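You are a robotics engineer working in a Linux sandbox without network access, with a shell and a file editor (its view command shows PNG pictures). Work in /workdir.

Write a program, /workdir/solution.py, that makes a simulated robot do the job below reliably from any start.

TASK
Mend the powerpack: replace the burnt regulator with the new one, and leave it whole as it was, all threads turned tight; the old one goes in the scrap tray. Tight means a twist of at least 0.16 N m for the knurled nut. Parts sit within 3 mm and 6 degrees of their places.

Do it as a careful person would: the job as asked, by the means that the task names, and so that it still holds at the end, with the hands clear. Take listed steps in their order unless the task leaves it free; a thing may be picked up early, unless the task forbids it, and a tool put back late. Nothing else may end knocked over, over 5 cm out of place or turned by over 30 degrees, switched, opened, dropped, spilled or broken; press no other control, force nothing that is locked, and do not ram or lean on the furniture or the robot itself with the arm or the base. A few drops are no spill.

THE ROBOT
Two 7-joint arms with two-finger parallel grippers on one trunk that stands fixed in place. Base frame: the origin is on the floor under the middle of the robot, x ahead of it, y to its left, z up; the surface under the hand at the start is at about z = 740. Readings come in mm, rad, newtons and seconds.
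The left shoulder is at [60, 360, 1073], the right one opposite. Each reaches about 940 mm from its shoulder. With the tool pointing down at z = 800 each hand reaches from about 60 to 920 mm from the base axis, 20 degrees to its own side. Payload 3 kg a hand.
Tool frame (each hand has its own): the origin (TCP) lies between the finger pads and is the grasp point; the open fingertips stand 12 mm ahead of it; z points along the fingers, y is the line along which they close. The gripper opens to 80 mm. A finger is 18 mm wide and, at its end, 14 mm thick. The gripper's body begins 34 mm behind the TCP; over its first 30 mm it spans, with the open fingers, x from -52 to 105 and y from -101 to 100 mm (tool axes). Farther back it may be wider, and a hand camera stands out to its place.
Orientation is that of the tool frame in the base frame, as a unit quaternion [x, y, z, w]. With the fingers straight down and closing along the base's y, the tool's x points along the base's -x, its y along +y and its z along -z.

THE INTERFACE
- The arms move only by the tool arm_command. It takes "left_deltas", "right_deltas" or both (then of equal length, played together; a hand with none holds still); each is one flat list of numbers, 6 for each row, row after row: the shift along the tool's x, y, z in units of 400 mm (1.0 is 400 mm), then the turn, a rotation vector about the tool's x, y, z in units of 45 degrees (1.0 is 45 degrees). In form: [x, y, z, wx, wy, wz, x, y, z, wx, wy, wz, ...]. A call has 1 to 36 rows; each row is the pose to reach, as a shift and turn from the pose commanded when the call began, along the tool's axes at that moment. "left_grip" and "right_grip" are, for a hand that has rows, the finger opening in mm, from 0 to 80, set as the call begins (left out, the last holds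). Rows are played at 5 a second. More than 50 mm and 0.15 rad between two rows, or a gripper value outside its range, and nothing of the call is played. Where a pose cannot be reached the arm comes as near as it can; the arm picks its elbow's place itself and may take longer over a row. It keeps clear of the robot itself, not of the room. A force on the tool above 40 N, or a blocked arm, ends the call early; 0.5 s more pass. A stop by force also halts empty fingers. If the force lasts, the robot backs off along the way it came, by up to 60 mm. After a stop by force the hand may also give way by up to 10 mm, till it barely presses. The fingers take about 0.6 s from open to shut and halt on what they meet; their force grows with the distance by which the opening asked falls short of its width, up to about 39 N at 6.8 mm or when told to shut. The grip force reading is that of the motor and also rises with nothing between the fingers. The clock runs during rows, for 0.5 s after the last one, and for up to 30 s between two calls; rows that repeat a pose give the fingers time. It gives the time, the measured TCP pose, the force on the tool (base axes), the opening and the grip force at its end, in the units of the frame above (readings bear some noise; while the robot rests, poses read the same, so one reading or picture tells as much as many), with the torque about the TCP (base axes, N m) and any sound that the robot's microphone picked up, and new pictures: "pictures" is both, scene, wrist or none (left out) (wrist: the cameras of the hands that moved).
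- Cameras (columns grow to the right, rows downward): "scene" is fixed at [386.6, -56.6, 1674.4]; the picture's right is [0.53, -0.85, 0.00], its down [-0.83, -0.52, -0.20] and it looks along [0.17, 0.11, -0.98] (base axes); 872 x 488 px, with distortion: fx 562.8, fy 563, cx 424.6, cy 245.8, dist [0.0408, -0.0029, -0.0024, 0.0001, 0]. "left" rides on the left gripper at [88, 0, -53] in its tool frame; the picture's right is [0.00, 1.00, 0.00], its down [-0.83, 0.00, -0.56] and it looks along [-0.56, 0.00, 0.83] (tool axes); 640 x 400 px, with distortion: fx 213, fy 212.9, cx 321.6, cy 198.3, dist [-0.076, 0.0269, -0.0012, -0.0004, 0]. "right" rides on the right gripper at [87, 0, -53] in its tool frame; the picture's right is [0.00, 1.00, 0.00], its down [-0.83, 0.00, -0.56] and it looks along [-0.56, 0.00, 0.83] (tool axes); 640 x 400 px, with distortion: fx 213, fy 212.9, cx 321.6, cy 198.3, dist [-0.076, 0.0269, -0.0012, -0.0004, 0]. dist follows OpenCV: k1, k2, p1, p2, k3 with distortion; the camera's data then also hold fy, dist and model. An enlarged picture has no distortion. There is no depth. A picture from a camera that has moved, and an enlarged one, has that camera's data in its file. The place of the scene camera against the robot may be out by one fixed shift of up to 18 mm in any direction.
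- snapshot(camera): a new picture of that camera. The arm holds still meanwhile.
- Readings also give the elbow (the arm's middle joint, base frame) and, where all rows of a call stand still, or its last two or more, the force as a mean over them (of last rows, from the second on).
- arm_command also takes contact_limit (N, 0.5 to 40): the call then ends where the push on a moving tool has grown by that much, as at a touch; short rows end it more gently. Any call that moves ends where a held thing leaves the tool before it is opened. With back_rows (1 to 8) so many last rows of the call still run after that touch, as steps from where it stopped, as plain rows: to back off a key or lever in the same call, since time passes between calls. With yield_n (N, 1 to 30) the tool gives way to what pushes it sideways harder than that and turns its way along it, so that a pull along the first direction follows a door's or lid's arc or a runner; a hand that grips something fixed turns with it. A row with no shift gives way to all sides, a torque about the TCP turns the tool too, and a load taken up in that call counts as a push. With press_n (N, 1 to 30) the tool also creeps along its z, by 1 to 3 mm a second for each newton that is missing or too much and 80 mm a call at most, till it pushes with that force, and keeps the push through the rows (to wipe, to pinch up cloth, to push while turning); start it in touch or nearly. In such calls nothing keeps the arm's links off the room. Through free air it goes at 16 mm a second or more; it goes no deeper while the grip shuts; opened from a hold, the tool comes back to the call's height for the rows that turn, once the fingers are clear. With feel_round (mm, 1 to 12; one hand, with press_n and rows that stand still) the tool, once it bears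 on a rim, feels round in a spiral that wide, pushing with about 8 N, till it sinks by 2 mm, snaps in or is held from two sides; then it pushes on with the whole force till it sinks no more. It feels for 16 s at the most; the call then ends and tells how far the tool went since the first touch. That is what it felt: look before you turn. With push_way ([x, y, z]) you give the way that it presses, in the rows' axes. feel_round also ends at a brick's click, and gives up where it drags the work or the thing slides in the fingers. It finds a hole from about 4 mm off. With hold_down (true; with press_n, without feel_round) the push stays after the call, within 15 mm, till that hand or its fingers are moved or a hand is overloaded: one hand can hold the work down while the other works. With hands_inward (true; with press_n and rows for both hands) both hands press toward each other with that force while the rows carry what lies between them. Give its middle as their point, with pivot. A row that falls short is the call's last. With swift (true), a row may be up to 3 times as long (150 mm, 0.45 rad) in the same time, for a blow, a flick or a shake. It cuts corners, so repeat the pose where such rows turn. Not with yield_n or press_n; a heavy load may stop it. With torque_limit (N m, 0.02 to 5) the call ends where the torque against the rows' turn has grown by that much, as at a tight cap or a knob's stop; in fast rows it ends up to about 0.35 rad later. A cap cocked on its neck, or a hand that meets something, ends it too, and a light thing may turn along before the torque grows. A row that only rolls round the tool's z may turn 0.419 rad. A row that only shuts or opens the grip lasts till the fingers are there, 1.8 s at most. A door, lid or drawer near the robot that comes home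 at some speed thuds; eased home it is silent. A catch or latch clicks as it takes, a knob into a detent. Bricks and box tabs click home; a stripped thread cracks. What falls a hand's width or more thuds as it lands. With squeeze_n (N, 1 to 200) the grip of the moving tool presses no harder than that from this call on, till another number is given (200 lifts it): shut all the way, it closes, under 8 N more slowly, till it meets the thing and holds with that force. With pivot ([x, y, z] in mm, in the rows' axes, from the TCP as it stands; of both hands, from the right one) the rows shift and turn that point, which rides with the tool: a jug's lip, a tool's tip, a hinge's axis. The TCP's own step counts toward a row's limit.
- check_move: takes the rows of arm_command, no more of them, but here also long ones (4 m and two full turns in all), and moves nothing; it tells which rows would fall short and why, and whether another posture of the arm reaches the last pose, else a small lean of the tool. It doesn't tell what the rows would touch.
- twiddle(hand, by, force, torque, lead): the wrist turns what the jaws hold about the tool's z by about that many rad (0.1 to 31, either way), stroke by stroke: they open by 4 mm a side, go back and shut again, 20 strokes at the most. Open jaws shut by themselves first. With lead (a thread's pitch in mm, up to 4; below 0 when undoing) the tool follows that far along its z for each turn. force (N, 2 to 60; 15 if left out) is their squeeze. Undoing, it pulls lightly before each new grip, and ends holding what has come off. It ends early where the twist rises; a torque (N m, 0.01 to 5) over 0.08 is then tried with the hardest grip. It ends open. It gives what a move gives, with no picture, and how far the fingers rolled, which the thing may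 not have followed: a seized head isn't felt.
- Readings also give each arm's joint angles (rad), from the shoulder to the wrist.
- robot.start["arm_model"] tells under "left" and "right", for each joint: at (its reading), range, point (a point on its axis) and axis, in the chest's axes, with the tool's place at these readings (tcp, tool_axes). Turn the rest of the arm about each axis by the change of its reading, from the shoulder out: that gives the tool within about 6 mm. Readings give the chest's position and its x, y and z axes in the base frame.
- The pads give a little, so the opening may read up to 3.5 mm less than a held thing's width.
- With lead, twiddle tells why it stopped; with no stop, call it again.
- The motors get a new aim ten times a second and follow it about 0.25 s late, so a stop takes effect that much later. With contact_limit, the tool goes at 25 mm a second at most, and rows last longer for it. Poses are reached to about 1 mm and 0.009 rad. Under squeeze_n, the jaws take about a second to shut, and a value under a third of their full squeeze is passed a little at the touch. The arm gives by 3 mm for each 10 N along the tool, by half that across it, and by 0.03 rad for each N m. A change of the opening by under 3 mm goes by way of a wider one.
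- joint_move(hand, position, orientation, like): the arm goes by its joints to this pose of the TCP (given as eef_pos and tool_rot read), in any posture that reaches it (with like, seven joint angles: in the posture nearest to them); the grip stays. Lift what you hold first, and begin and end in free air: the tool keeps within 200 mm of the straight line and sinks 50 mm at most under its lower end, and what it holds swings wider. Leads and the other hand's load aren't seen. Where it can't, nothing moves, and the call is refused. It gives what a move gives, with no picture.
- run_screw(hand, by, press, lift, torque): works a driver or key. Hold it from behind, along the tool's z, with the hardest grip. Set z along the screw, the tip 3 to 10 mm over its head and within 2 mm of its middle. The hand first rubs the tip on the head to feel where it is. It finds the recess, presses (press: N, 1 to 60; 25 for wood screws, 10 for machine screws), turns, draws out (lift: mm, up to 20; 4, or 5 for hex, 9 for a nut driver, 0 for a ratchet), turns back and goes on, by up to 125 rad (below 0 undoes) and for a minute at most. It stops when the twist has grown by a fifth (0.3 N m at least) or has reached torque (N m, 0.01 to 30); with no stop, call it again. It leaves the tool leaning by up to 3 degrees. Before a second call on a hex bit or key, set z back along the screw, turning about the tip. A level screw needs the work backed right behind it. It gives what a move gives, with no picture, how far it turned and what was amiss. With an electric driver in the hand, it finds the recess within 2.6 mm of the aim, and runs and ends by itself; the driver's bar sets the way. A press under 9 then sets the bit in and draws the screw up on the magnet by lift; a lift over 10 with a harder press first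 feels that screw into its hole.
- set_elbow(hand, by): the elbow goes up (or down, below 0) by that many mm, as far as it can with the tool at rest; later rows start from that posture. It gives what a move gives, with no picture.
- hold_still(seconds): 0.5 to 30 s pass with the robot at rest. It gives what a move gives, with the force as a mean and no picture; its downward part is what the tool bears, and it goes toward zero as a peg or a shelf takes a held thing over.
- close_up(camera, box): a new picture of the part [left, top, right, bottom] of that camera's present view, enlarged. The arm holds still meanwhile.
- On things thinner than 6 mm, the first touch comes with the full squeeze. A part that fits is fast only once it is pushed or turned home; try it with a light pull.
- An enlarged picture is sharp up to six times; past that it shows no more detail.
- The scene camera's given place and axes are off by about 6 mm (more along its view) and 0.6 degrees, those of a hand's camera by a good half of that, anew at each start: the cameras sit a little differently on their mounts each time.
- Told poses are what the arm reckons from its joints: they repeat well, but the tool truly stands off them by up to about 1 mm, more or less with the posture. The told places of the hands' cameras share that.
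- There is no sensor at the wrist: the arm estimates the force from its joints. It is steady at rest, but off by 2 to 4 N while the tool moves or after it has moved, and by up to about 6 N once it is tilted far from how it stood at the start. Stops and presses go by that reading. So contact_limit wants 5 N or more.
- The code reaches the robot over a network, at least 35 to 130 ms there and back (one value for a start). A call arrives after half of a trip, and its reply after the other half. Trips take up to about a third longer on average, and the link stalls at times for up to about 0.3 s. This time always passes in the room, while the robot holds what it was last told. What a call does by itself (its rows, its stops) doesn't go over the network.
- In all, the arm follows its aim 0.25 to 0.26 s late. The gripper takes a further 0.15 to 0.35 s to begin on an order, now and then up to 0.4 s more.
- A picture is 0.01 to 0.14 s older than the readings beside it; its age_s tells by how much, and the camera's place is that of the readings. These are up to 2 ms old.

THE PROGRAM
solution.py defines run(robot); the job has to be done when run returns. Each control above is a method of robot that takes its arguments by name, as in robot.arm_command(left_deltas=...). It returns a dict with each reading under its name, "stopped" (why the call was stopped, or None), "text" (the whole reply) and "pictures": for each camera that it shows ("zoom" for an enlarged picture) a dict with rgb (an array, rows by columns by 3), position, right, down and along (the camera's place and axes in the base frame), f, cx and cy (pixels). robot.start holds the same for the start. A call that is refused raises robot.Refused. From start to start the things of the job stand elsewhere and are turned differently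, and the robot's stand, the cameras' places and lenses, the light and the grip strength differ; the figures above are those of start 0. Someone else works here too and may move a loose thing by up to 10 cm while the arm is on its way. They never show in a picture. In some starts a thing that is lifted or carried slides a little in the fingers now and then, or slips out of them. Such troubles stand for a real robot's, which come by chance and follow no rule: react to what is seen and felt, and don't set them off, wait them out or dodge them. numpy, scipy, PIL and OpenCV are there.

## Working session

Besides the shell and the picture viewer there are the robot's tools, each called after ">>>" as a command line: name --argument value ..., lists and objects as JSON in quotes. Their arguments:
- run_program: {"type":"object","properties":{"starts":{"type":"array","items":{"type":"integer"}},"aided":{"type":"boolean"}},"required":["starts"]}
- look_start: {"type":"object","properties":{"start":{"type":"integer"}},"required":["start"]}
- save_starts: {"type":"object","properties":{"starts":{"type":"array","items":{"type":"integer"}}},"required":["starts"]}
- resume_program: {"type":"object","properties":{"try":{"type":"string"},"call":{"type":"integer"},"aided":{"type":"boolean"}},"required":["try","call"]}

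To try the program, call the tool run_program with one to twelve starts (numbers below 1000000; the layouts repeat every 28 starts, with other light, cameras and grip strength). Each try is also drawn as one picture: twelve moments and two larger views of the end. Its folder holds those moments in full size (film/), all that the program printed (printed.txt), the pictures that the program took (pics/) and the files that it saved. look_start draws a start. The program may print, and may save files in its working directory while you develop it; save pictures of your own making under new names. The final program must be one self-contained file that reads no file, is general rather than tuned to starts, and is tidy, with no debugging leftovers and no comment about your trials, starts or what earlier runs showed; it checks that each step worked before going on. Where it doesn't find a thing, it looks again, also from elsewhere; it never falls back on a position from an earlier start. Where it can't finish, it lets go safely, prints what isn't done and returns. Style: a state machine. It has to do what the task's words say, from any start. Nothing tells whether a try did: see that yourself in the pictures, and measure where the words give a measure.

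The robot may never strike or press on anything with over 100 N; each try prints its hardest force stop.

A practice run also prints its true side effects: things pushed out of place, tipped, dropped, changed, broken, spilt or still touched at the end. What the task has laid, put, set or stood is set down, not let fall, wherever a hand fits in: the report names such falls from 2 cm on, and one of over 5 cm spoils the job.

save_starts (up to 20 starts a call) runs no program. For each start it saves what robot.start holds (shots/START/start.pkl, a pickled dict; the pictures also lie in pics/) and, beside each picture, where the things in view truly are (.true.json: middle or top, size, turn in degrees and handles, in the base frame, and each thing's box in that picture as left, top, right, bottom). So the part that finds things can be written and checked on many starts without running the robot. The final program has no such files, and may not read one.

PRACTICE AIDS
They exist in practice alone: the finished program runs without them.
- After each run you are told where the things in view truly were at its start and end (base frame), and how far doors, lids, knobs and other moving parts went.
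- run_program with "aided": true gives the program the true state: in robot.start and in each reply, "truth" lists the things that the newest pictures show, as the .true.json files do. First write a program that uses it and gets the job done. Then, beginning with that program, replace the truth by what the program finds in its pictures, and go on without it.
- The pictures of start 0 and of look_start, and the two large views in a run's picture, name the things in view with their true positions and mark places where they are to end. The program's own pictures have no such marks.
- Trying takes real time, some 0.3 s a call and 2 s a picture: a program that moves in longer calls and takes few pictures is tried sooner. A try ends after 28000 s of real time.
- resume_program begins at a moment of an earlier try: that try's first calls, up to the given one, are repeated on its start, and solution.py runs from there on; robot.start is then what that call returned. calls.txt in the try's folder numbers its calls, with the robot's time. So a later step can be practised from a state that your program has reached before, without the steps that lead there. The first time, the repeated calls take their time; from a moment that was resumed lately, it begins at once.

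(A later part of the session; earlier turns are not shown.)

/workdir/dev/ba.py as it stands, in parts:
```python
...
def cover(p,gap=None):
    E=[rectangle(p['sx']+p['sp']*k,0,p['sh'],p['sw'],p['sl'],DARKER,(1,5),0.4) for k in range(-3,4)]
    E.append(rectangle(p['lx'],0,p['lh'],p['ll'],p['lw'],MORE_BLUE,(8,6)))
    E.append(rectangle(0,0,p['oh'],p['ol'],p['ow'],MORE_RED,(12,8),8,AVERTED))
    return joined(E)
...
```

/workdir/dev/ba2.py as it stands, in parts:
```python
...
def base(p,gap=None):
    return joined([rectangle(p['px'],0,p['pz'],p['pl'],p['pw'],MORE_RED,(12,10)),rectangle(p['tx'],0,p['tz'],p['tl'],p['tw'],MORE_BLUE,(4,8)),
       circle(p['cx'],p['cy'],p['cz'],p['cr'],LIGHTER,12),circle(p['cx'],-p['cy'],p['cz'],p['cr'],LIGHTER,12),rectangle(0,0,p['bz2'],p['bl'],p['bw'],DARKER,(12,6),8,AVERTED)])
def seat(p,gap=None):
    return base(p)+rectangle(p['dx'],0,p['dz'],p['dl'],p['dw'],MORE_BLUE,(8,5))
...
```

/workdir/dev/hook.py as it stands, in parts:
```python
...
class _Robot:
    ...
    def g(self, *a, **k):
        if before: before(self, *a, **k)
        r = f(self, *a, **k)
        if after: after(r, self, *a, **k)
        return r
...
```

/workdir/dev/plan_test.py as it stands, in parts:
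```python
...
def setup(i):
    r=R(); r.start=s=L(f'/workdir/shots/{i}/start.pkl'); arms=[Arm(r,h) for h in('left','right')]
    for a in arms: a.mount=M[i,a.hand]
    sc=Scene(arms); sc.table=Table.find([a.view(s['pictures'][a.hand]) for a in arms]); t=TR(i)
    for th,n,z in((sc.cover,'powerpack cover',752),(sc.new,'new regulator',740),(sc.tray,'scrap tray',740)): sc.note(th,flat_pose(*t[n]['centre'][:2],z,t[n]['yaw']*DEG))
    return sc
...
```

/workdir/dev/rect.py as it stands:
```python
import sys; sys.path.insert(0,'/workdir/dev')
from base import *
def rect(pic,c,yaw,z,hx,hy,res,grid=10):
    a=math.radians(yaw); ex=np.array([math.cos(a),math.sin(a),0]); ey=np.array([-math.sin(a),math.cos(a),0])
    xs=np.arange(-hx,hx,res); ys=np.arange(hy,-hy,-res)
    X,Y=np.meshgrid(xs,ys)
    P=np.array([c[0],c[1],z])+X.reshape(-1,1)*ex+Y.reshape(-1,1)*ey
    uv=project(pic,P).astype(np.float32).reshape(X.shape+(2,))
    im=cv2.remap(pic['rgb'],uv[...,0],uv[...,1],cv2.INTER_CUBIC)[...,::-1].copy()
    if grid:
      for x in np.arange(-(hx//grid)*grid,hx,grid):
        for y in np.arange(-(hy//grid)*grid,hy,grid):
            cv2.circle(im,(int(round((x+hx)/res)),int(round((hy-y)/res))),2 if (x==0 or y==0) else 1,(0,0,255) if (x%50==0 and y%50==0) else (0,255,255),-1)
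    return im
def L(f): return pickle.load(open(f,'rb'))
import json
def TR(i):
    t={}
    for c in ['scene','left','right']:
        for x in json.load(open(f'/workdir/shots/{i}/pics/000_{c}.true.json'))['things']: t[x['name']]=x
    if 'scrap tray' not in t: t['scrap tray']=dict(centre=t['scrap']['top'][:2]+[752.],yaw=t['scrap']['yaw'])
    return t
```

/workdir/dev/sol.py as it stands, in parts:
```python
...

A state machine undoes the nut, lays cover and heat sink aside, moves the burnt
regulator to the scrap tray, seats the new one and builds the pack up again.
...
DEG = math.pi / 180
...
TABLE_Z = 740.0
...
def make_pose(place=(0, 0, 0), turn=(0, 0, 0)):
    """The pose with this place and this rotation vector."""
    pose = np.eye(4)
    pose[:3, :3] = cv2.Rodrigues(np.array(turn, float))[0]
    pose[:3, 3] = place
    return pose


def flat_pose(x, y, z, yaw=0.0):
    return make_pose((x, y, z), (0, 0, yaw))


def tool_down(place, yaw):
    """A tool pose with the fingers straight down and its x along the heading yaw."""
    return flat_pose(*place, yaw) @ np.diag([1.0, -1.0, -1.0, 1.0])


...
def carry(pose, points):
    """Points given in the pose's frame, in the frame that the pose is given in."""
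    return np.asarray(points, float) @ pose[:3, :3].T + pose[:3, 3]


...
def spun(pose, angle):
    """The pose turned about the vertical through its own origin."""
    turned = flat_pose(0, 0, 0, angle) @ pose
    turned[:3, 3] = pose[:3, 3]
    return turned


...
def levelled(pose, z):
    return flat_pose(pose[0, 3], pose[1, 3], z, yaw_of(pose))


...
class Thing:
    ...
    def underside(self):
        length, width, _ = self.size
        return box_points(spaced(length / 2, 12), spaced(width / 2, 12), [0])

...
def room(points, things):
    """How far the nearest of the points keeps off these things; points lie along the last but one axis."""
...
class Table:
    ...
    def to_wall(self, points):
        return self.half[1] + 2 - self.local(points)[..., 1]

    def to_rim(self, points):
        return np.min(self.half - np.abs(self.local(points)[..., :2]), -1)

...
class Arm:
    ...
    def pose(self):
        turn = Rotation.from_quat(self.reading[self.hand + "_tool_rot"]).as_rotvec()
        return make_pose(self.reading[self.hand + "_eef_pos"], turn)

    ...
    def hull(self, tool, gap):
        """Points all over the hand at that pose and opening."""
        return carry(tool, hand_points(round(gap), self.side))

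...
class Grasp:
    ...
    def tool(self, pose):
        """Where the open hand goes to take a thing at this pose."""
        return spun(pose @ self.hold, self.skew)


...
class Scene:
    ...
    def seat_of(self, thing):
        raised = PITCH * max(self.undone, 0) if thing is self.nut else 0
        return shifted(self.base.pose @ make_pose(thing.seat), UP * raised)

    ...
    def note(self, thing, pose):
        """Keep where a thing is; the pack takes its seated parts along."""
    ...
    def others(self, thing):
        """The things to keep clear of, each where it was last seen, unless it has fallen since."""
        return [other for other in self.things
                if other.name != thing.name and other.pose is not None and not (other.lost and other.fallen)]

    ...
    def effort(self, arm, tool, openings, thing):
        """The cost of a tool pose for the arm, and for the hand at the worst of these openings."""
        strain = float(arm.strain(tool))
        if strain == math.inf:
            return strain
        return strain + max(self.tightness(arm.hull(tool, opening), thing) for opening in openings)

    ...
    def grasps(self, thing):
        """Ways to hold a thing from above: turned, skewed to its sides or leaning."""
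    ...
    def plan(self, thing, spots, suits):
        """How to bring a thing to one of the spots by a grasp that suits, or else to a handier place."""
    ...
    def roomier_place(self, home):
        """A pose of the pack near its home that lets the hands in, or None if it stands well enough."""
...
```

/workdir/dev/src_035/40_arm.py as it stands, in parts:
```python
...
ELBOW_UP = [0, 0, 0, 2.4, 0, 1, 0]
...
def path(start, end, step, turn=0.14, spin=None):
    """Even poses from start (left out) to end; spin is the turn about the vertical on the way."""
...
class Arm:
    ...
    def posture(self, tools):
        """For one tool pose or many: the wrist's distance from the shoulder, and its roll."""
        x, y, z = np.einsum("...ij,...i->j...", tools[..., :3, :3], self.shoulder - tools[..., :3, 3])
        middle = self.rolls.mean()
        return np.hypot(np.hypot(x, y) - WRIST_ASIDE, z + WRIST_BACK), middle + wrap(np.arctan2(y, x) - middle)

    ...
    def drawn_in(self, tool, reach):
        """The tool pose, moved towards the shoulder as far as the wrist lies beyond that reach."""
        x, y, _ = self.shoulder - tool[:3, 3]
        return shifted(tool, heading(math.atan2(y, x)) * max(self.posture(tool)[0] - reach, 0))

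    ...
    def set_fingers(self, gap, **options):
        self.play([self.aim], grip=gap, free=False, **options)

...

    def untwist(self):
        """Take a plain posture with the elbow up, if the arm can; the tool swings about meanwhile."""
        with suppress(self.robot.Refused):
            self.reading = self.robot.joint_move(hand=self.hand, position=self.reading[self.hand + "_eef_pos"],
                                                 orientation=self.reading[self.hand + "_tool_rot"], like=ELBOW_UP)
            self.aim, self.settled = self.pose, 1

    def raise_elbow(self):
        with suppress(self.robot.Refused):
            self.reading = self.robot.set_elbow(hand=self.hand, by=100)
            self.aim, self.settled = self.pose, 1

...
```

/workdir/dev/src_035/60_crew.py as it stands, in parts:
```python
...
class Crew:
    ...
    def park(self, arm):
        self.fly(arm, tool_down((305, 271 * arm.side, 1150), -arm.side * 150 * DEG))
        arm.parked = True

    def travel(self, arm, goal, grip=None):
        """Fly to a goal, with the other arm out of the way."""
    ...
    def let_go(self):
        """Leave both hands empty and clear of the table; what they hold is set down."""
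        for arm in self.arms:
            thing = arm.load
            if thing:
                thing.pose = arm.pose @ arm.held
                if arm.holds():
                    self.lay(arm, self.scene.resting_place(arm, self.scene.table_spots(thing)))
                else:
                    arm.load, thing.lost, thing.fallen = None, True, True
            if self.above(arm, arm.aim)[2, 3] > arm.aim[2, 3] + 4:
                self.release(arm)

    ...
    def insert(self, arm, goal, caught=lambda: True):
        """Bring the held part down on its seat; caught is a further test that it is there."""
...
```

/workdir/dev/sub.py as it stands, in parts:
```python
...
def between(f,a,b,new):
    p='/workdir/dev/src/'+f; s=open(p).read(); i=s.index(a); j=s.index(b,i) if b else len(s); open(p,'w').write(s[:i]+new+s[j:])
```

View /workdir/runs/036_start267/film.png

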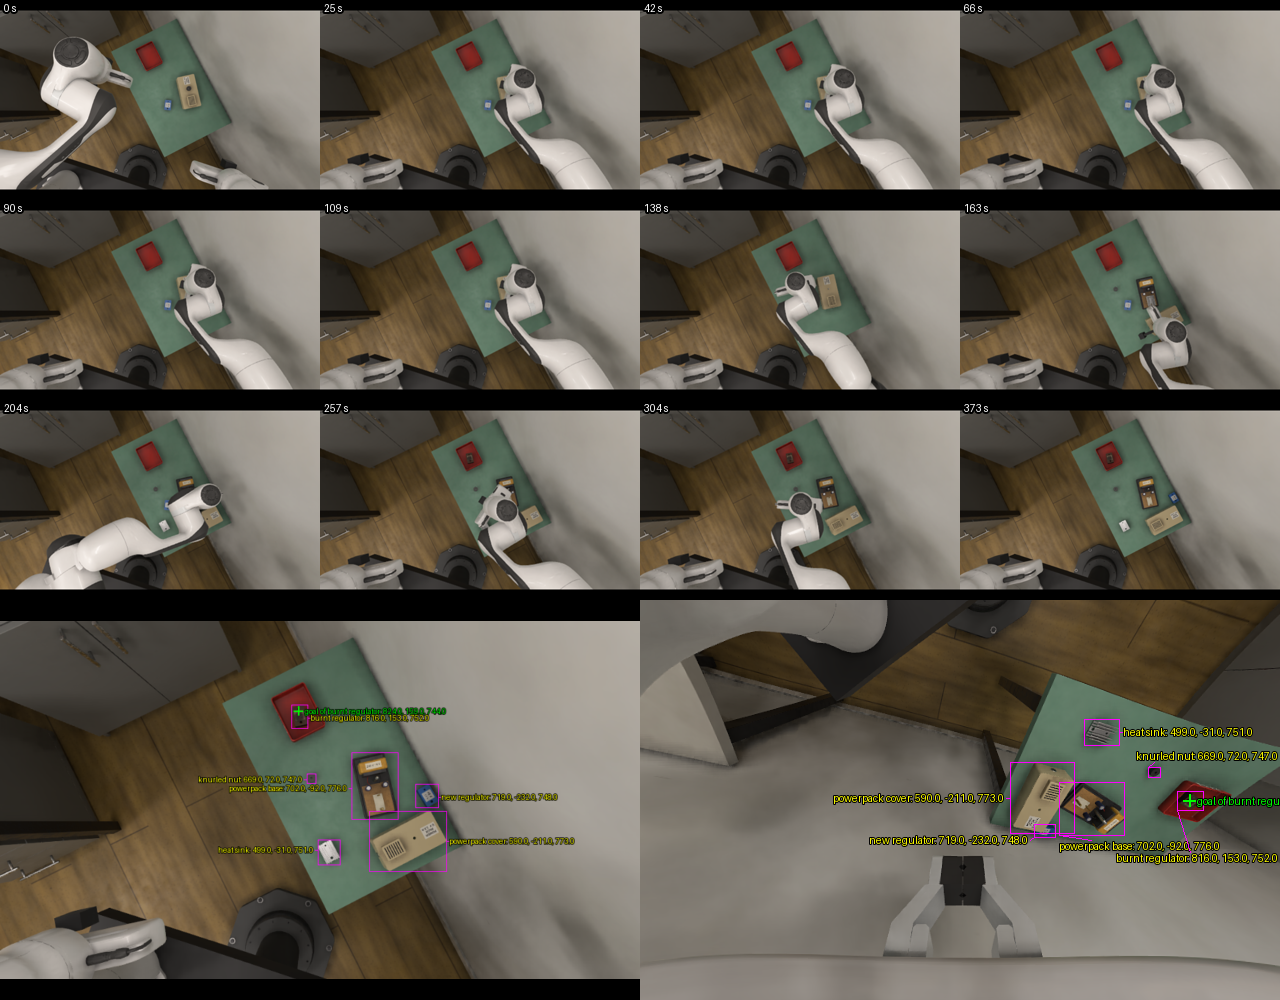

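```bash
cd /workdir; python3 - <<'E'
import glob,re,numpy as np
rows=[]
for f in sorted(glob.glob('runs/0[23]*/log.txt')):
    last={}; 
    for l in open(f):
        m=re.search(r'#(\d+)   (l|r|JOINT_MOVE|SET_ELBOW) .*?\[(\S+) (\S+) (\S+)\] .*J\[([^]]*)\] E\[([^]]*)\]',l)
        if not m: continue
        h=m.group(2) if len(m.group(2))==1 else l.split()[3][0]
        J=np.array(m.group(6).split(),float); P=np.array(m.group(3,4,5),float)
        if m.group(2)=='JOINT_MOVE': print('JM',f[5:17],m.group(1),h,last[h][1],'->',J)
        if h in last and last[h][0][2]>1140 and abs(last[h][0][0]-305)<6 and P[2]<1100: rows.append((abs(J[2]),f[5:17],m.group(1),h,last[h][1][:3],J[:3]))
        last[h]=(P,J)
print(len(rows)); rows.sort(key=lambda r:-r[0])
for r in rows[:25]: print(r[1:])
a=np.array([[abs(r[4][2]),r[0]] for r in rows]); 
for lo,hi in((0,.05),(.05,.15),(.15,.25),(.25,.35),(.35,2)):
    q=a[(a[:,0]>=lo)&(a[:,0]<hi)]; print(lo,len(q),np.round(np.percentile(q[:,1],[50,90,100]),2) if len(q) else '')
E
cat dev/kin_test.py | head -40; python3 -c "
import pickle,glob; d=pickle.load(open(sorted(glob.glob('shots/*/start.pkl'))[0],'rb')); print(d['arm_model']['left'])"
```

```text
JM 032_start143 288 r [-1.7 -0.8  1.5  2.3  0.9  1.2 -0.7] -> [-0.6 -0.   0.5  2.3  0.   0.8 -0. ]
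JM 032_start149 354 r [-1.2 -0.2  1.2  2.4  0.2  0.8 -0.1] -> [ 0.7 -0.1 -0.7  2.4 -0.1  0.8  0.1]
JM 032_start162 463 r [-0.   0.8  1.   1.4 -0.7  1.3  0.3] -> [ 0.6  0.6  0.   1.4  0.   1.1 -0. ]
JM 032_start170 114 r [ 0.3  0.6  0.3  1.4 -0.2  1.1  0.1] -> [ 0.5  0.6  0.   1.4 -0.   1.1  0. ]
JM 032_start170 355 r [ 1.3  1.  -1.1  1.4  0.9  1.3 -0.4] -> [ 0.5  0.6  0.   1.4 -0.   1.1  0. ]
JM 032_start170 999 l [ 0.2  0.6  0.3  1.5 -0.2  1.1  0.1] -> [ 0.5  0.6 -0.   1.5  0.   1.1 -0. ]
JM 032_start170 1090 l [ 0.3  0.6  0.3  1.5 -0.2  1.1  0.1] -> [ 0.5  0.6 -0.   1.5  0.   1.1 -0. ]
JM 032_start170 1219 r [ 0.2  0.7  0.5  1.4 -0.3  1.1  0.2] -> [ 0.5  0.6  0.   1.4 -0.   1.1  0. ]
JM 032_start181 127 r [ 0.5  0.6  0.3  1.5 -0.2  1.1  0.1] -> [ 0.8  0.6 -0.1  1.5  0.1  1.1 -0. ]
JM 033_start205 193 r [-1.1 -0.1  1.1  2.4  0.1  0.8 -0.1] -> [-0.1 -0.1  0.1  2.4  0.   0.8 -0. ]
JM 033_start212 282 r [ 1.1  0.7 -0.7  1.4  0.5  1.2 -0.2] -> [ 0.6  0.6  0.   1.4 -0.   1.1  0. ]
JM 033_start223 211 l [-0.1  0.5  0.7  1.7 -0.4  1.   0.2] -> [ 0.5  0.4 -0.   1.7  0.   1.  -0. ]
JM 033_start233 192 r [-1.1 -0.1  1.1  2.4  0.1  0.8 -0.1] -> [-0.1 -0.   0.1  2.4  0.   0.8  0. ]
JM 034_start225 242 l [-0.7  0.4  1.2  2.1 -0.5  1.   0.3] -> [ 0.2  0.2  0.2  2.1 -0.   0.9  0. ]
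JM 034_start227 379 r [-1.7 -0.7  1.5  2.3  0.8  1.1 -0.6] -> [-0.2 -0.   0.1  2.4  0.   0.8  0. ]
JM 034_start227 394 r [ 1.5  0.7 -1.7  2.3  0.8  1.1 -0.6] -> [-0.1 -0.   0.   2.4  0.   0.8 -0. ]
JM 034_start227 425 r [ 1.4  1.  -1.7  2.3  1.   1.3 -0.7] -> [-0.1 -0.  -0.   2.4 -0.   0.8  0. ]
JM 034_start227 456 r [ 0.6 -0.1 -0.7  2.4 -0.1  0.8  0. ] -> [-0.  -0.1 -0.1  2.4 -0.   0.8  0. ]
JM 034_start227 479 r [ 0.6 -0.1 -0.7  2.4 -0.1  0.8  0. ] -> [-0.1 -0.   0.   2.4  0.   0.8 -0. ]
JM 036_start252 263 l [-0.5  0.5  1.1  1.9 -0.5  1.   0.3] -> [ 0.4  0.3  0.   1.9 -0.   0.9  0. ]
127
('036_start263', '260', 'l', array([ 1.2, -1.2, -0.5]), array([ 2.7, -1.2, -2.1]))
('032_start143', '278', 'r', array([ 0.3, -1. ,  0. ]), array([-1.6,  0. ,  1.1]))
('032_start170', '336', 'r', array([ 0.4, -1. , -0. ]), array([ 1.4,  0.1, -0.9]))
('034_start225', '215', 'l', array([-0.4, -1.1,  0.5]), array([-0.6,  0.6,  0.8]))
('036_start252', '229', 'l', array([-0.2, -1.1,  0.4]), array([0.1, 0.9, 0.7]))
('030_start135', '268', 'r', array([-0.1, -1.1,  0.3]), array([0.2, 0.9, 0.6]))
('032_start162', '814', 'l', array([-0.1, -1. ,  0.3]), array([0. , 0.5, 0.6]))
('032_start162', '937', 'l', array([-0.1, -1.1,  0.3]), array([-0. ,  0.5,  0.6]))
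('032_start162', '1060', 'l', array([-0.2, -1.1,  0.3]), array([-0.1,  0.5,  0.6]))
('032_start169', '1047', 'r', array([ 0.9, -1.1, -0.4]), array([ 1.2,  0.7, -0.6]))
('032_start169', '1114', 'r', array([ 1. , -1.1, -0.4]), array([ 1.2,  0.7, -0.6]))
('032_start181', '333', 'l', array([-0.2, -1.1,  0.3]), array([-0.1,  0.3,  0.6]))
('034_start225', '492', 'l', array([-0.3, -1.1,  0.4]), array([-0.2,  0.7,  0.6]))
('032_start162', '556', 'l', array([-0.1, -1. ,  0.3]), array([0.1, 0.5, 0.5]))
('032_start162', '618', 'l', array([-0.1, -1. ,  0.3]), array([0. , 0.5, 0.5]))
('032_start162', '995', 'r', array([ 0.8, -1. , -0.3]), array([ 1. ,  0.7, -0.5]))
('032_start169', '911', 'r', array([ 0.9, -1.1, -0.4]), array([ 1.1,  0.6, -0.5]))
('032_start181', '426', 'r', array([ 0.6, -1. , -0.2]), array([ 0.8,  0.5, -0.5]))
('033_start223', '315', 'r', array([-0.1, -1.1,  0.3]), array([0. , 0.8, 0.5]))
('036_start258', '233', 'l', array([ 0.8, -1. , -0.3]), array([ 0.6,  0.9, -0.5]))
('036_start267', '272', 'l', array([-0. , -1. ,  0.3]), array([0.4, 1. , 0.5]))
('030_start112', '301', 'r', array([ 0.5, -1. , -0.1]), array([ 0.8,  0.4, -0.4]))
('030_start138', '159', 'l', array([ 0.2, -1. ,  0.1]), array([0.3, 0.6, 0.4]))
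('032_start143', '488', 'r', array([-0.3, -1.1,  0.4]), array([-0.3,  0.8,  0.4]))
('032_start143', '604', 'r', array([-0.2, -1.1,  0.4]), array([-0.2,  0.8,  0.4]))
0 25 [0.1  0.26 1.1 ]
0.05 50 [0.25 0.4  0.4 ]
0.15 21 [0.3 0.4 0.5]
0.25 20 [0.5 0.6 0.6]
0.35 11 [0.6 0.8 2.1]
import sys; sys.path.insert(0,'/workdir/dev')
from rect import *
import re,ast
for i in range(0,28,3):
    s=L(f'shots/{i}/start.pkl'); o=[]
    for h in ['left','right']:
        R=Rot.from_quat(s[h+'_tool_rot']).as_matrix(); pic=s['pictures'][h]
        o.append((np.round(R.T@(pic['position']-s[h+'_eef_pos']),1),np.round(R.T@pic['along'],3),pic['f'],pic['cx'],pic['cy'],pic['dist'][0]))
    print(i,o, s['chest position'])
s=L('shots/1/start.pkl')
def fk(m,q):
    R=np.eye(3);t=np.zeros(3);P=[];A=[]
    for p,a,d in zip(np.array(m['point']),np.array(m['axis']),np.array(q)-m['at']):
        a=a/np.linalg.norm(a)
        P.append(R@p+t);A.append(R@a)
        r=Rot.from_rotvec(a*d).as_matrix(); t=R@(p-r@p)+t; R=R@r
    return R@m['tcp']+t+[0,0,1073],R@np.array(m['tool_axes']).T,np.array(P)+[0,0,1073],np.array(A)
m=s['arm_model']['left']
rows=[]
for f in ['005','006','007','008']:
  for l in open(f'runs/{f}_start1/printed.txt'):
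    g=re.search(r' p (\[.*?\]) q (\[.*?\]).* J (\[.*?\])',l)
    if g: rows.append([np.array(ast.literal_eval(x)) for x in g.groups()])
err=[fk(m,q)[0]-p for p,_,q in rows]; print(np.mean(err,0),np.std(err,0),np.abs(err).max(0))
q=np.array(m['at'])
for k,(p,r,qq) in enumerate(rows):
    p0,R0,_,_=fk(m,q); R1=Rot.from_quat(r).as_matrix(); w=Rot.from_matrix(R1@R0.T).as_rotvec()
    for u in np.linspace(0,1,12)[1:]:
        for it in range(2):
            pc,Rc,P,A=fk(m,q); J=np.vstack([np.cross(A,pc-P).T/1000,A.T])
            e=np.r_[(p0+(p-p0)*u-pc)/1000,Rot.from_matrix(Rot.from_rotvec(w*u).as_matrix()@R0@Rc.T).as_rotvec()]
            q=q+np.linalg.pinv(J)@e
    if k in(0,2,3,4) or k>len(rows)-60 and k%4==0: print(k,np.round(q,2),qq)
{'at': [0.06981, -0.06912, 0.09477, 2.06856, 0.00681, 1.14127, 0.16214], 'range': [[-2.86234, 2.86234], [-1.72788, 1.72788], [-2.86234, 2.86234], [0.10472, 3.03687], [-2.86234, 2.86234], [-0.57596, 3.12414], [-3.64774, 2.07694]], 'point': [[60.0, 360.0, 0.0], [60.0, 360.0, 0.0], [38.2, 361.5, 315.2], [119.4, 348.0, 320.9], [497.9, 285.8, 236.2], [497.9, 285.8, 236.2], [584.8, 271.7, 129.2]], 'axis': [[0.0, 0.0, -1.0], [0.0698, 0.9976, 0.0], [0.0688, -0.0048, -0.9976], [0.1637, 0.9865, 0.0065], [-0.8975, 0.1461, 0.416], [0.1609, 0.987, 0.0003], [-0.0005, -0.0002, 1.0]], 'slides': [False, False, False, False, False, False, False], 'tcp': [584.8, 271.7, 29.2], 'tool_axes': [[-1.0, -0.0005, -0.0005], [-0.0005, 1.0, 0.0002], [0.0005, 0.0002, -1.0]]}
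```

```bash
cd /workdir; grep -n "^ *26[6-9]\|^ *270" runs/036_start263/calls.txt | cut -c1-200; cat > solution.py <<'E'
import numpy as np
def run(robot):
    r = robot.start
    def show(tag, r): print(tag, r["left_eef_pos"], np.round(r["left_joint angles"], 2), r["left_elbow"], r["left_finger_gap"], r["stopped"], r["clock"])
    show("start", r)
    for k in range(3):
        try:
            r = robot.set_elbow(hand="left", by=100); show("elbow", r)
        except robot.Refused as e: print("elbow refused", e)
    p = np.array(r["left_eef_pos"]); sh = np.array([60, 360, p[2]]); u = (sh - p) / np.linalg.norm(sh - p)
    for back, up in ((0, 0), (0, 100), (80, 0), (80, 100), (160, 0), (160, 100), (240, 100), (320, 150), (400, 170)):
        try:
            r = robot.joint_move(hand="left", position=(p + u * back + [0, 0, up]).tolist(), orientation=r["left_tool_rot"], like=[0, 0, 0, 2.4, 0, 1, 0])
            show("moved %d %d" % (back, up), r); break
        except robot.Refused as e: print(back, up, "refused", e)
E
```

```text
266:266 367.8 s arm_command
267:267 370.1 s arm_command
268:268 370.1 s close_up
269:269 372.1 s arm_command
270:270 373.5 s arm_command
```

>>> resume_program --try "036_start263" --call 269 --aided true

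```text
start 263: the program ran to its end; ended at 380 s after 8 calls; force stops 0; side effects: ps nut is still touched; picture: runs/037_start263/film.png
truly, at the start (base frame, mm): powerpack base middle [639.0, 8.0, 776.0], turned -127.0 degrees; new regulator middle [780.0, 55.0, 748.0], turned 125.0 degrees; powerpack cover middle [639.0, 8.0, 785.0], turned -127.0 degrees; knurled nut middle [647.0, 19.0, 812.0], turned -127.0 degrees; scrap top [859.0, 124.0, 744.0], turned -135.0 degrees
truly, at the end (base frame, mm): powerpack base middle [639.0, 8.0, 776.0], turned -127.0 degrees; new regulator middle [611.0, -29.0, 769.0], turned -127.0 degrees; powerpack cover middle [638.0, 8.0, 785.0], turned -127.0 degrees; knurled nut middle [539.0, 102.0, 973.0], turned 21.0 degrees; burnt regulator middle [844.0, 111.0, 752.0], turned -46.0 degrees; scrap top [859.0, 124.0, 744.0], turned -135.0 degrees; scrap tray middle [859.0, 124.0, 752.0], turned -135.0 degrees
start [678.6, 27.5, 978.8] [ 2.83 -0.96 -1.95  1.45 -0.91  1.33  0.44] [347.1, 371.1, 1228.0] 23.0 None 372.1
elbow [678.4, 27.1, 978.4] [ 2.85 -0.93 -2.    1.46 -0.86  1.3   0.43] [344.0, 366.2, 1234.8] 23.0 None 373.1
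elbow [678.4, 27.0, 978.5] [ 2.85 -0.93 -2.    1.46 -0.86  1.3   0.43] [344.0, 366.2, 1234.8] 23.0 None 373.9
elbow [678.4, 27.0, 978.5] [ 2.85 -0.93 -2.    1.46 -0.86  1.3   0.43] [344.0, 366.2, 1234.8] 23.0 None 374.8
0 0 refused it found no way there; nothing moved
0 100 refused it found no way there; nothing moved
80 0 refused it found no way there; nothing moved
80 100 refused it found no way there; nothing moved
moved 160 0 [537.7, 102.9, 978.4] [ 0.34  0.1   0.15  2.2  -0.03  0.85  0.01] [162.0, 309.8, 1379.1] 23.0 None 380.2
```

```bash
cd /workdir; cat > /tmp/e3.py <<'E'
import sys; sys.path.insert(0,'/workdir/dev'); from sub import *
between('40_arm.py','    def untwist(self):','    def raise_elbow','''    def untwist(self):
        """Take a plain posture with the elbow up, nearer the shoulder if need be; the tool swings about."""
        for nearer in (0, 80, 160, 240):
            place = self.drawn_in(self.pose, self.posture(self.pose)[0] - nearer)[:3, 3]
            with suppress(self.robot.Refused):
                self.reading = self.robot.joint_move(hand=self.hand, position=place.tolist(), like=ELBOW_UP,
                                                     orientation=self.reading[self.hand + "_tool_rot"])
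                self.aim, self.settled = self.pose, 1
                return

''')
sub('60_crew.py','''-arm.side * 150 * DEG))
        arm.parked = True
''','''-arm.side * 150 * DEG))
        arm.raise_elbow()
        arm.parked = True
''')
sub('60_crew.py','''                    arm.load, thing.lost, thing.fallen = None, True, True
''','''                    arm.load, thing.lost, thing.fallen = None, True, True
                    arm.set_fingers(round(arm.gap + 9))
''')
E
python3 /tmp/e3.py; python3 dev/build.py; cat dev/plan_test.py; ls shots; cat dev/drops.py
```

```text
import sys; sys.path.insert(0,'/workdir/dev')
from rect import L,TR
from sol import *
import time
M=L('/workdir/dev/mounts.pkl')
class R: pass
def setup(i):
    r=R(); r.start=s=L(f'/workdir/shots/{i}/start.pkl'); arms=[Arm(r,h) for h in('left','right')]
    for a in arms: a.mount=M[i,a.hand]
    sc=Scene(arms); sc.table=Table.find([a.view(s['pictures'][a.hand]) for a in arms]); t=TR(i)
    for th,n,z in((sc.cover,'powerpack cover',752),(sc.new,'new regulator',740),(sc.tray,'scrap tray',740)): sc.note(th,flat_pose(*t[n]['centre'][:2],z,t[n]['yaw']*DEG))
    return sc
def use(sc,arm):
    for a in sc.arms: a.parked=a is not arm
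def desc(sc,p,th):
    h=p.grasp.hold; a=p.grasp.arm; w=lambda T:sc.table.to_wall(a.hull(T@h,p.grasp.opening)).min()
    return '%s%s%d%s%s%s:%.0f%s%s'%('~' if p.relay else '',a.hand[0],round(yaw_of(h)/DEG),'s%d'%round(p.grasp.skew/DEG) if p.grasp.skew else '','p%d'%round(p.grasp.lean/DEG) if p.grasp.lean else '','t%d'%round(tilt_of(p.goal)/DEG) if tilt_of(p.goal)>.01 else '',p.cost,
      '[w%.0f]'%min(w(th.pose),w(p.goal)) if min(w(th.pose),w(p.goal))<15 else '', '[b%.0f]'%min(a.bend(T@h)/DEG for T in(th.pose,p.goal)) if min(a.bend(T@h)/DEG for T in(th.pose,p.goal))<6 else '[r%.0f]'%max(a.posture(T@h)[0] for T in(th.pose,p.goal)) if max(a.posture(T@h)[0] for T in(th.pose,p.goal))>690 else '')
def draw(sc,i,extra):
    img=np.full((300,320,3),255,np.uint8); c=sc.table.pose[:2,3]
    f=lambda p:(np.c_[160-(np.array(p)[...,1].ravel()-c[1])/2.4,150-(np.array(p)[...,0].ravel()-c[0])/2.4]*16).astype(np.int32)
    box=lambda T,l,w:carry(T,np.array([[1,1,0],[1,-1,0],[-1,-1,0],[-1,1,0]])*[l/2,w/2,0])
    cv2.polylines(img,[f(box(sc.table.pose,*sc.table.half*2))],True,(0,160,0),1,cv2.LINE_AA,4)
    for th,T,col in extra:
        cv2.polylines(img,[f(box(T,*th.size[:2]))],True,col,1,cv2.LINE_AA,4); cv2.line(img,tuple(f(T[:3,3])[0]),tuple(f(carry(T,(th.size[0]/2,0,0)))[0]),col,1,cv2.LINE_AA,4)
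    cv2.putText(img,str(i),(4,20),0,0.7,(0,0,0),2); return img
def rehearse(sc,i):
    o=str(i); t0=time.time(); ex=[(sc.tray,sc.tray.pose,(0,0,255)),(sc.new,sc.new.pose,(255,0,0))]
    home=sc.base.pose; sh=sc.roomier_place(home)
    if sh is not None:
        ex.append((sc.base,home,(200,200,200))); h0=sc.handiness()
        g=sh@make_pose(sc.nut.seat); gr=sc.pack_grasp(sh); p=Plan(gr,g,gr.cost)
        o+=' shift %.0f %.0f(%s)'%(apart(sh,home),wrap(yaw_of(sh)-yaw_of(home))/DEG,desc(sc,p,sc.nut) if p.grasp else 'NONE'); sc.note(sc.cover,sh@make_pose(sc.cover.seat)); o+=' %.0f>%.0f'%(h0,sc.handiness())
    else: o+=' h%.0f'%sc.handiness()
    ex.append((sc.base,sc.base.pose,(0,0,0)))
    st=sc.strokes(); a=st.arm; use(sc,a); o+=' nut %s %.0f'%(a.hand[0],(st.last-st.first)/DEG); na=a
    sq=lambda g:is_upright(g)
    for th,spots,suits,seat,col in((sc.nut,sc.nut_spots,lambda g:g.arm is na and is_upright(g),False,(0,0,0)),(sc.cover,sc.table_spots,sq,False,(0,120,180)),(sc.sink,sc.table_spots,sq,False,(130,130,130)),(sc.old,sc.tray_spots,lambda g:True,False,(0,40,100)),
        (sc.new,sc.seat_spots,sq,True,(255,0,0)),(sc.sink,sc.seat_spots,sq,True,0),(sc.cover,sc.seat_spots,sq,True,0),(sc.nut,sc.seat_spots,lambda g:g.arm is na and is_upright(g),True,0)):
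        o+=' | '+th.name.split()[0][:4]
        for _ in range(3):
            try: p=sc.plan(th,spots(th),suits)
            except Setback as e: o+=' FAIL'; return o,ex
            o+=' '+desc(sc,p,th); use(sc,p.grasp.arm); th.seated=seat and not p.relay; th.pose=levelled(p.goal,p.goal[2,3])
            if not th.seated: ex.append((th,th.pose,col))
            if not p.relay: break
    return o+' %.0fs'%(time.time()-t0),ex
if __name__=='__main__':
    ims=[]
    for i in ([int(a) for a in sys.argv[1:]] or range(28)):
        sc=setup(i); o,ex=rehearse(sc,i); print(o,flush=True); ims.append(draw(sc,i,ex))
    while len(ims)%7: ims.append(ims[0]*0)
    cv2.imwrite('/workdir/view/m.png',np.vstack([np.hstack(ims[k:k+7]) for k in range(0,len(ims),7)]))
0
1
10
11
12
13
138
14
15
16
17
18
19
199
2
20
21
22
226
23
233
24
25
26
27
3
4
5
6
7
8
9
900
901
902
903
904
905
906
907
908
909
910
911
912
913
914
915
916
917
918
919


import random as _random
_drop = dict(rows=None)
_play = Arm.play
def _play2(self, poses, grip=None, free=True, **o):
    if self.load and _drop["rows"] is not None and grip is None:
        k = _drop["rows"]
        if k < len(poses):
            _drop["rows"] = None
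            if k: _play(self, poses[:k], None, free, **o)
            _say("DROP", self.load.name, "foot at", _r((self.pose @ self.held)[:3, 3]))
            _play(self, poses[k:k + 4], round(self.gap + 3.6), free, **o)
            _play(self, [self.aim] * 3, 0, False)
            return False
        _drop["rows"] -= len(poses)
    return _play(self, poses, grip, free, **o)
Arm.play = _play2

def _record(job, arm, part, tag):
    t = _truth[_NAMES.get(part.name, part.name)]
    k = dict(thing=part.name, mount=arm.mount, gap=arm.gap, table=(job.scene.table.pose, job.scene.table.half), poses={x.name: (x.pose, x.seated, x.lost) for x in job.scene.things})
    arm.snapshot(); wide = _now["pic"]; t = _truth[_NAMES.get(part.name, part.name)]
    r = 22 if part.round else max(part.size) / 2 + 14
    if arm.zoom(box_points((-r, r), (-r, r), (-15, 15)) + t["centre"]) is not None: _keep("fall_" + tag, wide=wide, **k)

def _drops(job, part, spots, times):
    scene = job.scene
    for _ in range(times):
        try:
            job.locate(part)
            _drop["rows"] = _random.randint(3, 20)
            arm, goal = job.fetch(part, spots, is_upright if part is not scene.old else lambda g: True)
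            job.travel(arm, job.hover(arm, goal @ inverse(arm.held)))
            _drop["rows"] = 1; job.descend(arm, goal, 30)
        except Setback: pass
        _drop["rows"] = None
        try:
            job.let_go(); arm = next(a for a in job.arms if not a.parked)
            job.robot.snapshot(camera="scene"); arm.snapshot()
            t = _truth[_NAMES.get(part.name, part.name)]
            _record(job, arm, part, part.name[:3])
            job.travel(arm, scene.lookout(arm, 0)); _record(job, arm, part, part.name[:3])
            t = _truth[_NAMES.get(part.name, part.name)]
            _say("FELL", part.name, t); print("FELL", part.name[:7], "tilt", t["tilt"], "z", t["foot_top_z"])
            if t["tilt"] > 6:
                if t["centre"][2] > 730:
                    x, y, _ = arm.shoulder - t["centre"]
                    for turn in (-50, 50):
                        tool = tool_down(np.add(t["centre"], (0, 0, 100)), math.atan2(y, x) + turn * DEG)
                        tool = arm.drawn_in(tool, 690); tool = shifted(tool, scene.table.pose[:3, 1] * min(scene.table.to_wall(carry(tool, arm.points())).min() - 20, 0))
                        job.travel(arm, job.above(arm, tool), 60); _record(job, arm, part, part.name[:3])
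                job.locate(part)
        except Setback as e:
            print("LOST", part.name, e); return False
    return True

def run(robot):
    global _log
    _log = open("log.txt", "w"); _now["t0"] = _time.time(); _random.seed(str(robot.start["left_eef_pos"]))
    job = Job(_Robot(robot)); scene = job.scene
    try:
        job.survey(); job.make_room(); job.undo_nut()
        if _drops(job, scene.nut, scene.seat_spots, 4): job.lay_aside(scene.nut, scene.nut_spots)
        job.lift_cover(); job.lift_sink()
        _drops(job, scene.old, scene.tray_spots, 3)
        _drops(job, scene.new, scene.seat_spots, 3)
        _drops(job, scene.sink, scene.seat_spots, 3)
        _drops(job, scene.cover, scene.seat_spots, 2)
    except Setback as e: print("END", e)
    _say("END")
```

```bash
cd /workdir; cat > dev/stuck.py <<'E'
import sys; sys.path.insert(0,'/workdir/dev')
from plan_test import *
from multiprocessing import Pool
import pickle
def staged(i):
    sc=setup(i); sh=sc.roomier_place(sc.base.pose)
    if sh is not None: sc.note(sc.cover,sh@make_pose(sc.cover.seat))
    for th,spots in((sc.nut,sc.nut_spots),(sc.cover,sc.table_spots),(sc.sink,sc.table_spots)):
        p=sc.plan(th,spots(th),is_upright); th.seated=False; th.pose=levelled(p.goal,TABLE_Z)
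    sc.old.seated=False; sc.things.remove(sc.old)
    return sc
def more(sc,thing,leans,sides):
    x,z,length,width=thing.handle; own=replace(thing,pose=np.eye(4)); found=[]
    turns,skews=(range(0,360,15),[0]) if thing.round else (range(0,360,90),range(-30,31,15))
    for turn,skew,lean in product(turns,skews,leans):
        dip=9*math.sin(abs(lean)*DEG)-12*(1-math.cos(lean*DEG))
        hold=tool_down((x,0,z+dip),turn*DEG)@make_pose(turn=(0,lean*DEG,0))
        lw=turn%180==90 and not thing.round; b,s=(length,width) if lw else (width,length)
        op=round(b*math.cos(skew*DEG)+s*math.sin(abs(skew)*DEG)+9)
        found+=[Grasp(a,hold,b,op,skew*DEG,lean*DEG,0) for a in sc.arms if room(a.hull(spun(hold,skew*DEG),op),[own])>1.5]
    return found
def can(sc,th,gs): return any(sc.effort(g.arm,g.tool(th.pose),g.openings,th)<math.inf for g in gs)
def one(i):
    rng=np.random.default_rng(i); sc=staged(i); out=[]
    for th in (sc.new,sc.sink,sc.nut):
        p0=th.pose; seat=sc.seat_of(th); A=sc.grasps(th); B=more(sc,th,(-40,40,-50,50),[0]); n=0
        if th is sc.sink: sc.new.seated=True; sc.new.pose=sc.seat_of(sc.new)
        if th is sc.nut:
            for t in(sc.sink,sc.cover): t.seated=True; t.pose=sc.seat_of(t)
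        while n<60:
            u=rng.choice([0,1,rng.random()]); at=p0[:2,3]*(1-u)+seat[:2,3]*u
            onpack=room(np.array([[*at,TABLE_Z]]),[sc.base])<15
            at=at+rng.normal(size=2)*(70 if onpack else 20)
            th.pose=flat_pose(*at,TABLE_Z,rng.random()*6.3); pts=carry(th.pose,th.underside())
            if room(pts,sc.others(th))<0.5 or sc.table.to_rim(pts).min()<0: continue
            n+=1; a=can(sc,th,A); r=dict(i=i,th=th.name,a=a,pose=th.pose,wall=sc.table.to_wall(th.pose[:3,3]),near=min((float(room(pts,[o])),o.name) for o in sc.others(th)))
            if not a:
                r['b']=can(sc,th,B); keep=list(sc.things); r['c']=[]; r['d']=[]
                for o in sc.others(th):
                    if not o.seated and o is not sc.base:
                        sc.things=[t for t in keep if t is not o]
                        if can(sc,th,A): r['c'].append(o.name)
                        elif can(sc,th,B): r['d'].append(o.name)
                sc.things=[th]; r['alone']=can(sc,th,A+B); sc.things=keep
            out.append(r)
        th.pose=p0
    return out
if __name__=='__main__':
    R=sum(Pool(2).map(one,range(28)),[]); pickle.dump(R,open('/tmp/stuck.pkl','wb'))
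    for n in('new regulator','heat sink','knurled nut'):
        q=[r for r in R if r['th']==n]; s=[r for r in q if not r['a']]
        print(n,len(q),'stuck',len(s),'lean',sum(r['b'] for r in s),'move',sum(bool(r['c']) for r in s),'either',sum(bool(r['b'] or r['c'] or r['d']) for r in s),'alone',sum(r['alone'] for r in s))
        rest=[r for r in s if not(r['b'] or r['c'] or r['d'])]
        print('  rest:',[(r['i'],round(r['wall']),round(r['near'][0]),r['near'][1][-4:]) for r in rest][:40])
E
time python3 dev/stuck.py
```

```text
new regulator 1680 stuck 45 lean 2 move 10 either 11 alone 44
  rest: [(1, 42, 11, 'base'), (2, 135, 21, 'base'), (3, 66, 5, 'base'), (3, 56, 3, 'base'), (3, 44, 12, 'base'), (3, 62, 16, 'base'), (4, 45, 41, 'base'), (4, 44, 3, 'base'), (8, 39, 14, 'base'), (8, 47, 5, 'base'), (8, 57, 6, 'base'), (8, 39, 3, 'base'), (9, 57, 24, 'base'), (10, 28, 49, 'base'), (12, 117, 1, 'base'), (13, 37, 8, 'base'), (13, 30, 22, 'base'), (14, 49, 17, 'base'), (14, 41, 26, 'base'), (15, 50, 6, 'base'), (15, 67, 4, 'base'), (15, 39, 18, 'base'), (18, 40, 12, 'base'), (18, 32, 19, 'base'), (18, 38, 2, 'base'), (19, 152, 6, 'base'), (19, 155, 8, 'base'), (20, 63, 14, 'base'), (21, 41, 56, 'base'), (24, 38, 13, 'base'), (25, 42, 33, 'base'), (26, 216, 5, 'tray'), (26, 237, 8, 'base'), (27, 127, 6, 'base')]
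heat sink 1680 stuck 42 lean 2 move 10 either 13 alone 39
  rest: [(3, 49, 23, 'base'), (3, 58, 19, 'base'), (3, 44, 34, 'base'), (3, 35, 33, 'base'), (3, 44, 20, 'base'), (4, 41, 86, 'base'), (4, 66, 10, 'base'), (4, 40, 8, 'base'), (5, 97, 8, 'base'), (8, 34, 11, 'base'), (10, 37, 34, 'base'), (10, 49, 24, 'base'), (10, 43, 45, 'base'), (12, 45, 78, 'base'), (13, 85, 7, 'base'), (14, 42, 27, 'base'), (15, 41, 29, 'base'), (16, 42, 5, 'base'), (16, 61, 11, 'base'), (19, 32, 52, 'base'), (20, 60, 30, 'base'), (20, 47, 18, 'base'), (20, 27, 32, 'base'), (24, 40, 12, 'base'), (26, 102, 41, 'tray'), (26, 225, 2, 'base'), (27, 38, 16, 'base'), (27, 32, 35, 'base'), (27, 50, 4, 'base')]
knurled nut 1680 stuck 212 lean 38 move 6 either 46 alone 189
  rest: [(0, 22, 39, 'over'), (0, 24, 23, 'over'), (0, 25, 50, 'over'), (0, 115, 2, 'over'), (0, 54, 43, 'over'), (0, 90, 59, 'over'), (0, 76, 15, 'over'), (1, 88, 13, 'over'), (1, 43, 37, 'over'), (2, 157, 10, 'over'), (2, 159, 12, 'over'), (2, 157, 13, 'over'), (3, 36, 36, 'over'), (3, 209, 3, 'over'), (3, 76, 9, 'over'), (3, 67, 11, 'over'), (3, 82, 3, 'over'), (3, 67, 12, 'over'), (3, 82, 33, 'over'), (3, 71, 22, 'over'), (4, 72, 27, 'over'), (4, 132, 7, 'over'), (4, 62, 34, 'over'), (4, 73, 39, 'over'), (4, 33, 81, 'over'), (4, 72, 18, 'over'), (4, 136, 14, 'over'), (5, 39, 98, 'over'), (5, 70, 67, 'over'), (5, 134, 2, 'over'), (5, 110, 6, 'over'), (5, 105, 7, 'over'), (5, 160, 11, 'over'), (6, 348, 3, 'over'), (7, 46, 89, 'over'), (7, 151, 6, 'over'), (7, 124, 10, 'over'), (7, 224, 3, 'over'), (8, 17, 33, 'over'), (8, 78, 24, 'over')]
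real	1m0.661s
user	1m46.224s
sys	0m1.337s
```

```bash
cd /workdir; python3 - <<'E'
import glob,re,collections
runs=collections.Counter(); ev=[]
for f in sorted(glob.glob('runs/0[1-9]*/log.txt')):
    L=open(f).read().split('\n'); 
    if any('DROP' in l or 'FELL' in l for l in L) or not any('WITHDRAW' in l or 'SETBACK' in l for l in L): continue
    b=f[5:8]
    if b in('032','034','029','031'): continue
    runs[b]+=1; st=''; prev=-9
    for k,l in enumerate(L):
        if '=====' in l: st=l.split()[3]
        if 'SETBACK' in l and ('left the tool' in l or 'slipped' in l):
            pos=[x for x in L[:k] if re.search(r'#\d+   [lr] ',x)][-1]; p=re.search(r'\} (\[[^]]*\])',pos).group(1)
            nxt=[x for x in L[k:] if 'examine' in x and 'TRUE' in x or 'spot' in x and 'ERR' in x][:1]
            tr=[re.search(r'TRUE (.*)',x).group(1) for x in L[k:k+60] if 'TRUE' in x][:1]
            print(f[5:17],st,p,tr)
print(runs)
E
grep -h "FELL knurled" runs/0*/log.txt | sed -E "s/.*'centre': (\[[^]]*\]).*'tilt': ([0-9.]+).*/\1 \2/" | head -70 | tr '\n' ';'; grep -h "DROP knurled" runs/0*/log.txt | wc -l
```

```text
019_start11/ LIFT_COVER [610.1 -29.9 865.5] []
020_start10/ SCRAP_OLD [675.3 -93.9 814.5] []
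020_start11/ FIT_NEW [779.7 55.1 854.6] []
020_start12/ SCRAP_OLD [667.1 -34.5 806.4] []
020_start12/ SCRAP_OLD [666.2 -34.3 852.9] []
020_start12/ SCRAP_OLD [665.8 -34.2 852.9] []
020_start2/l START_NUT [679.3 -27.4 885.4] []
021_start14/ FIT_NEW [474.0 -25.7 852.9] []
021_start19/ FIT_NEW [639.5 -171.0 852.7] []
021_start23/ START_NUT [731.4 -76.5 849.4] []
023_start50/ UNDO_NUT [636.9 105.8 784.0] ['0 [637.0, 106.0, 747.0]']
030_start121 FIT_NEW [402.0 -331.3 852.8] ['90 [389.0, -359.0, 757.0]']
030_start121 FIT_NEW [390.6 -358.8 864.1] ['0 [401.0, -340.0, 748.0]']
030_start125 FIT_SINK [579.2 97.7 854.6] ['0 [577.0, 96.0, 751.0]']
030_start128 FIT_NEW [698.7 -105.4 853.1] ['17 [700.0, -109.0, 791.0]']
033_start212 FIT_SINK [684.9 -51.3 864.2] ['0 [653.0, 59.0, 751.0]']
033_start223 SCRAP_OLD [777.8 81.5 855.2] ['180 [728.0, 111.0, 748.0]']
036_start267 FIT_NEW [608.2 -14.7 852.9] ['90 [604.0, -7.0, 757.0]']
036_start267 FIT_NEW [586.2 27.1 852.7] ['0 [591.0, 30.0, 748.0]']
036_start267 FIT_NEW [663.3 -115.2 853.6] ['0 [719.0, -232.0, 748.0]']
036_start267 FIT_NEW [663.0 -114.7 853.7] ['0 [719.0, -232.0, 748.0]']
Counter({'019': 12, '020': 12, '021': 12, '030': 12, '033': 12, '036': 12, '023': 4, '018': 2})
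[794.0, -29.0, 812.0] 180;[507.0, -42.0, 747.0] 0;[458.0, -42.0, 747.0] 0;[459.0, 10.0, 747.0] 0;[459.0, 10.0, 747.0] 0;[661.0, 76.0, 747.0] 0;[661.0, 76.0, 747.0] 0;[657.0, 139.0, 747.0] 0;[696.0, 201.0, 747.0] 0;[630.0, -81.0, 818.0] 0;[630.0, -81.0, 816.0] 0;[714.0, -85.0, 818.0] 0;[714.0, -85.0, 818.0] 0;[713.0, -86.0, 816.0] 0;[488.0, -103.0, 747.0] 0;[507.0, -92.0, 752.0] 90;[720.0, -37.0, 817.0] 90;[720.0, -37.0, 817.0] 90;[623.0, -85.0, 818.0] 144;[623.0, -85.0, 818.0] 144;[622.0, -86.0, 818.0] 144;[556.0, -142.0, 747.0] 180;[649.0, 16.0, 816.0] 48;[649.0, 16.0, 816.0] 48;[649.0, 16.0, 816.0] 48;[649.0, 16.0, 816.0] 48;[385.0, -434.0, 747.0] 0;[535.0, -554.0, 818.0] 0;[534.0, -555.0, 818.0] 0;[690.0, -495.0, 747.0] 0;[642.0, -215.0, 747.0] 0;[642.0, -214.0, 747.0] 0;[742.0, -52.0, 818.0] 0;[742.0, -52.0, 818.0] 0;[652.0, 215.0, 747.0] 0;[568.0, 63.0, 812.0] 180;[568.0, 63.0, 812.0] 180;[568.0, 63.0, 812.0] 180;[493.0, -469.0, 818.0] 0;[576.0, -350.0, 747.0] 0;[398.0, -603.0, 747.0] 0;[399.0, -603.0, 747.0] 0;30
```

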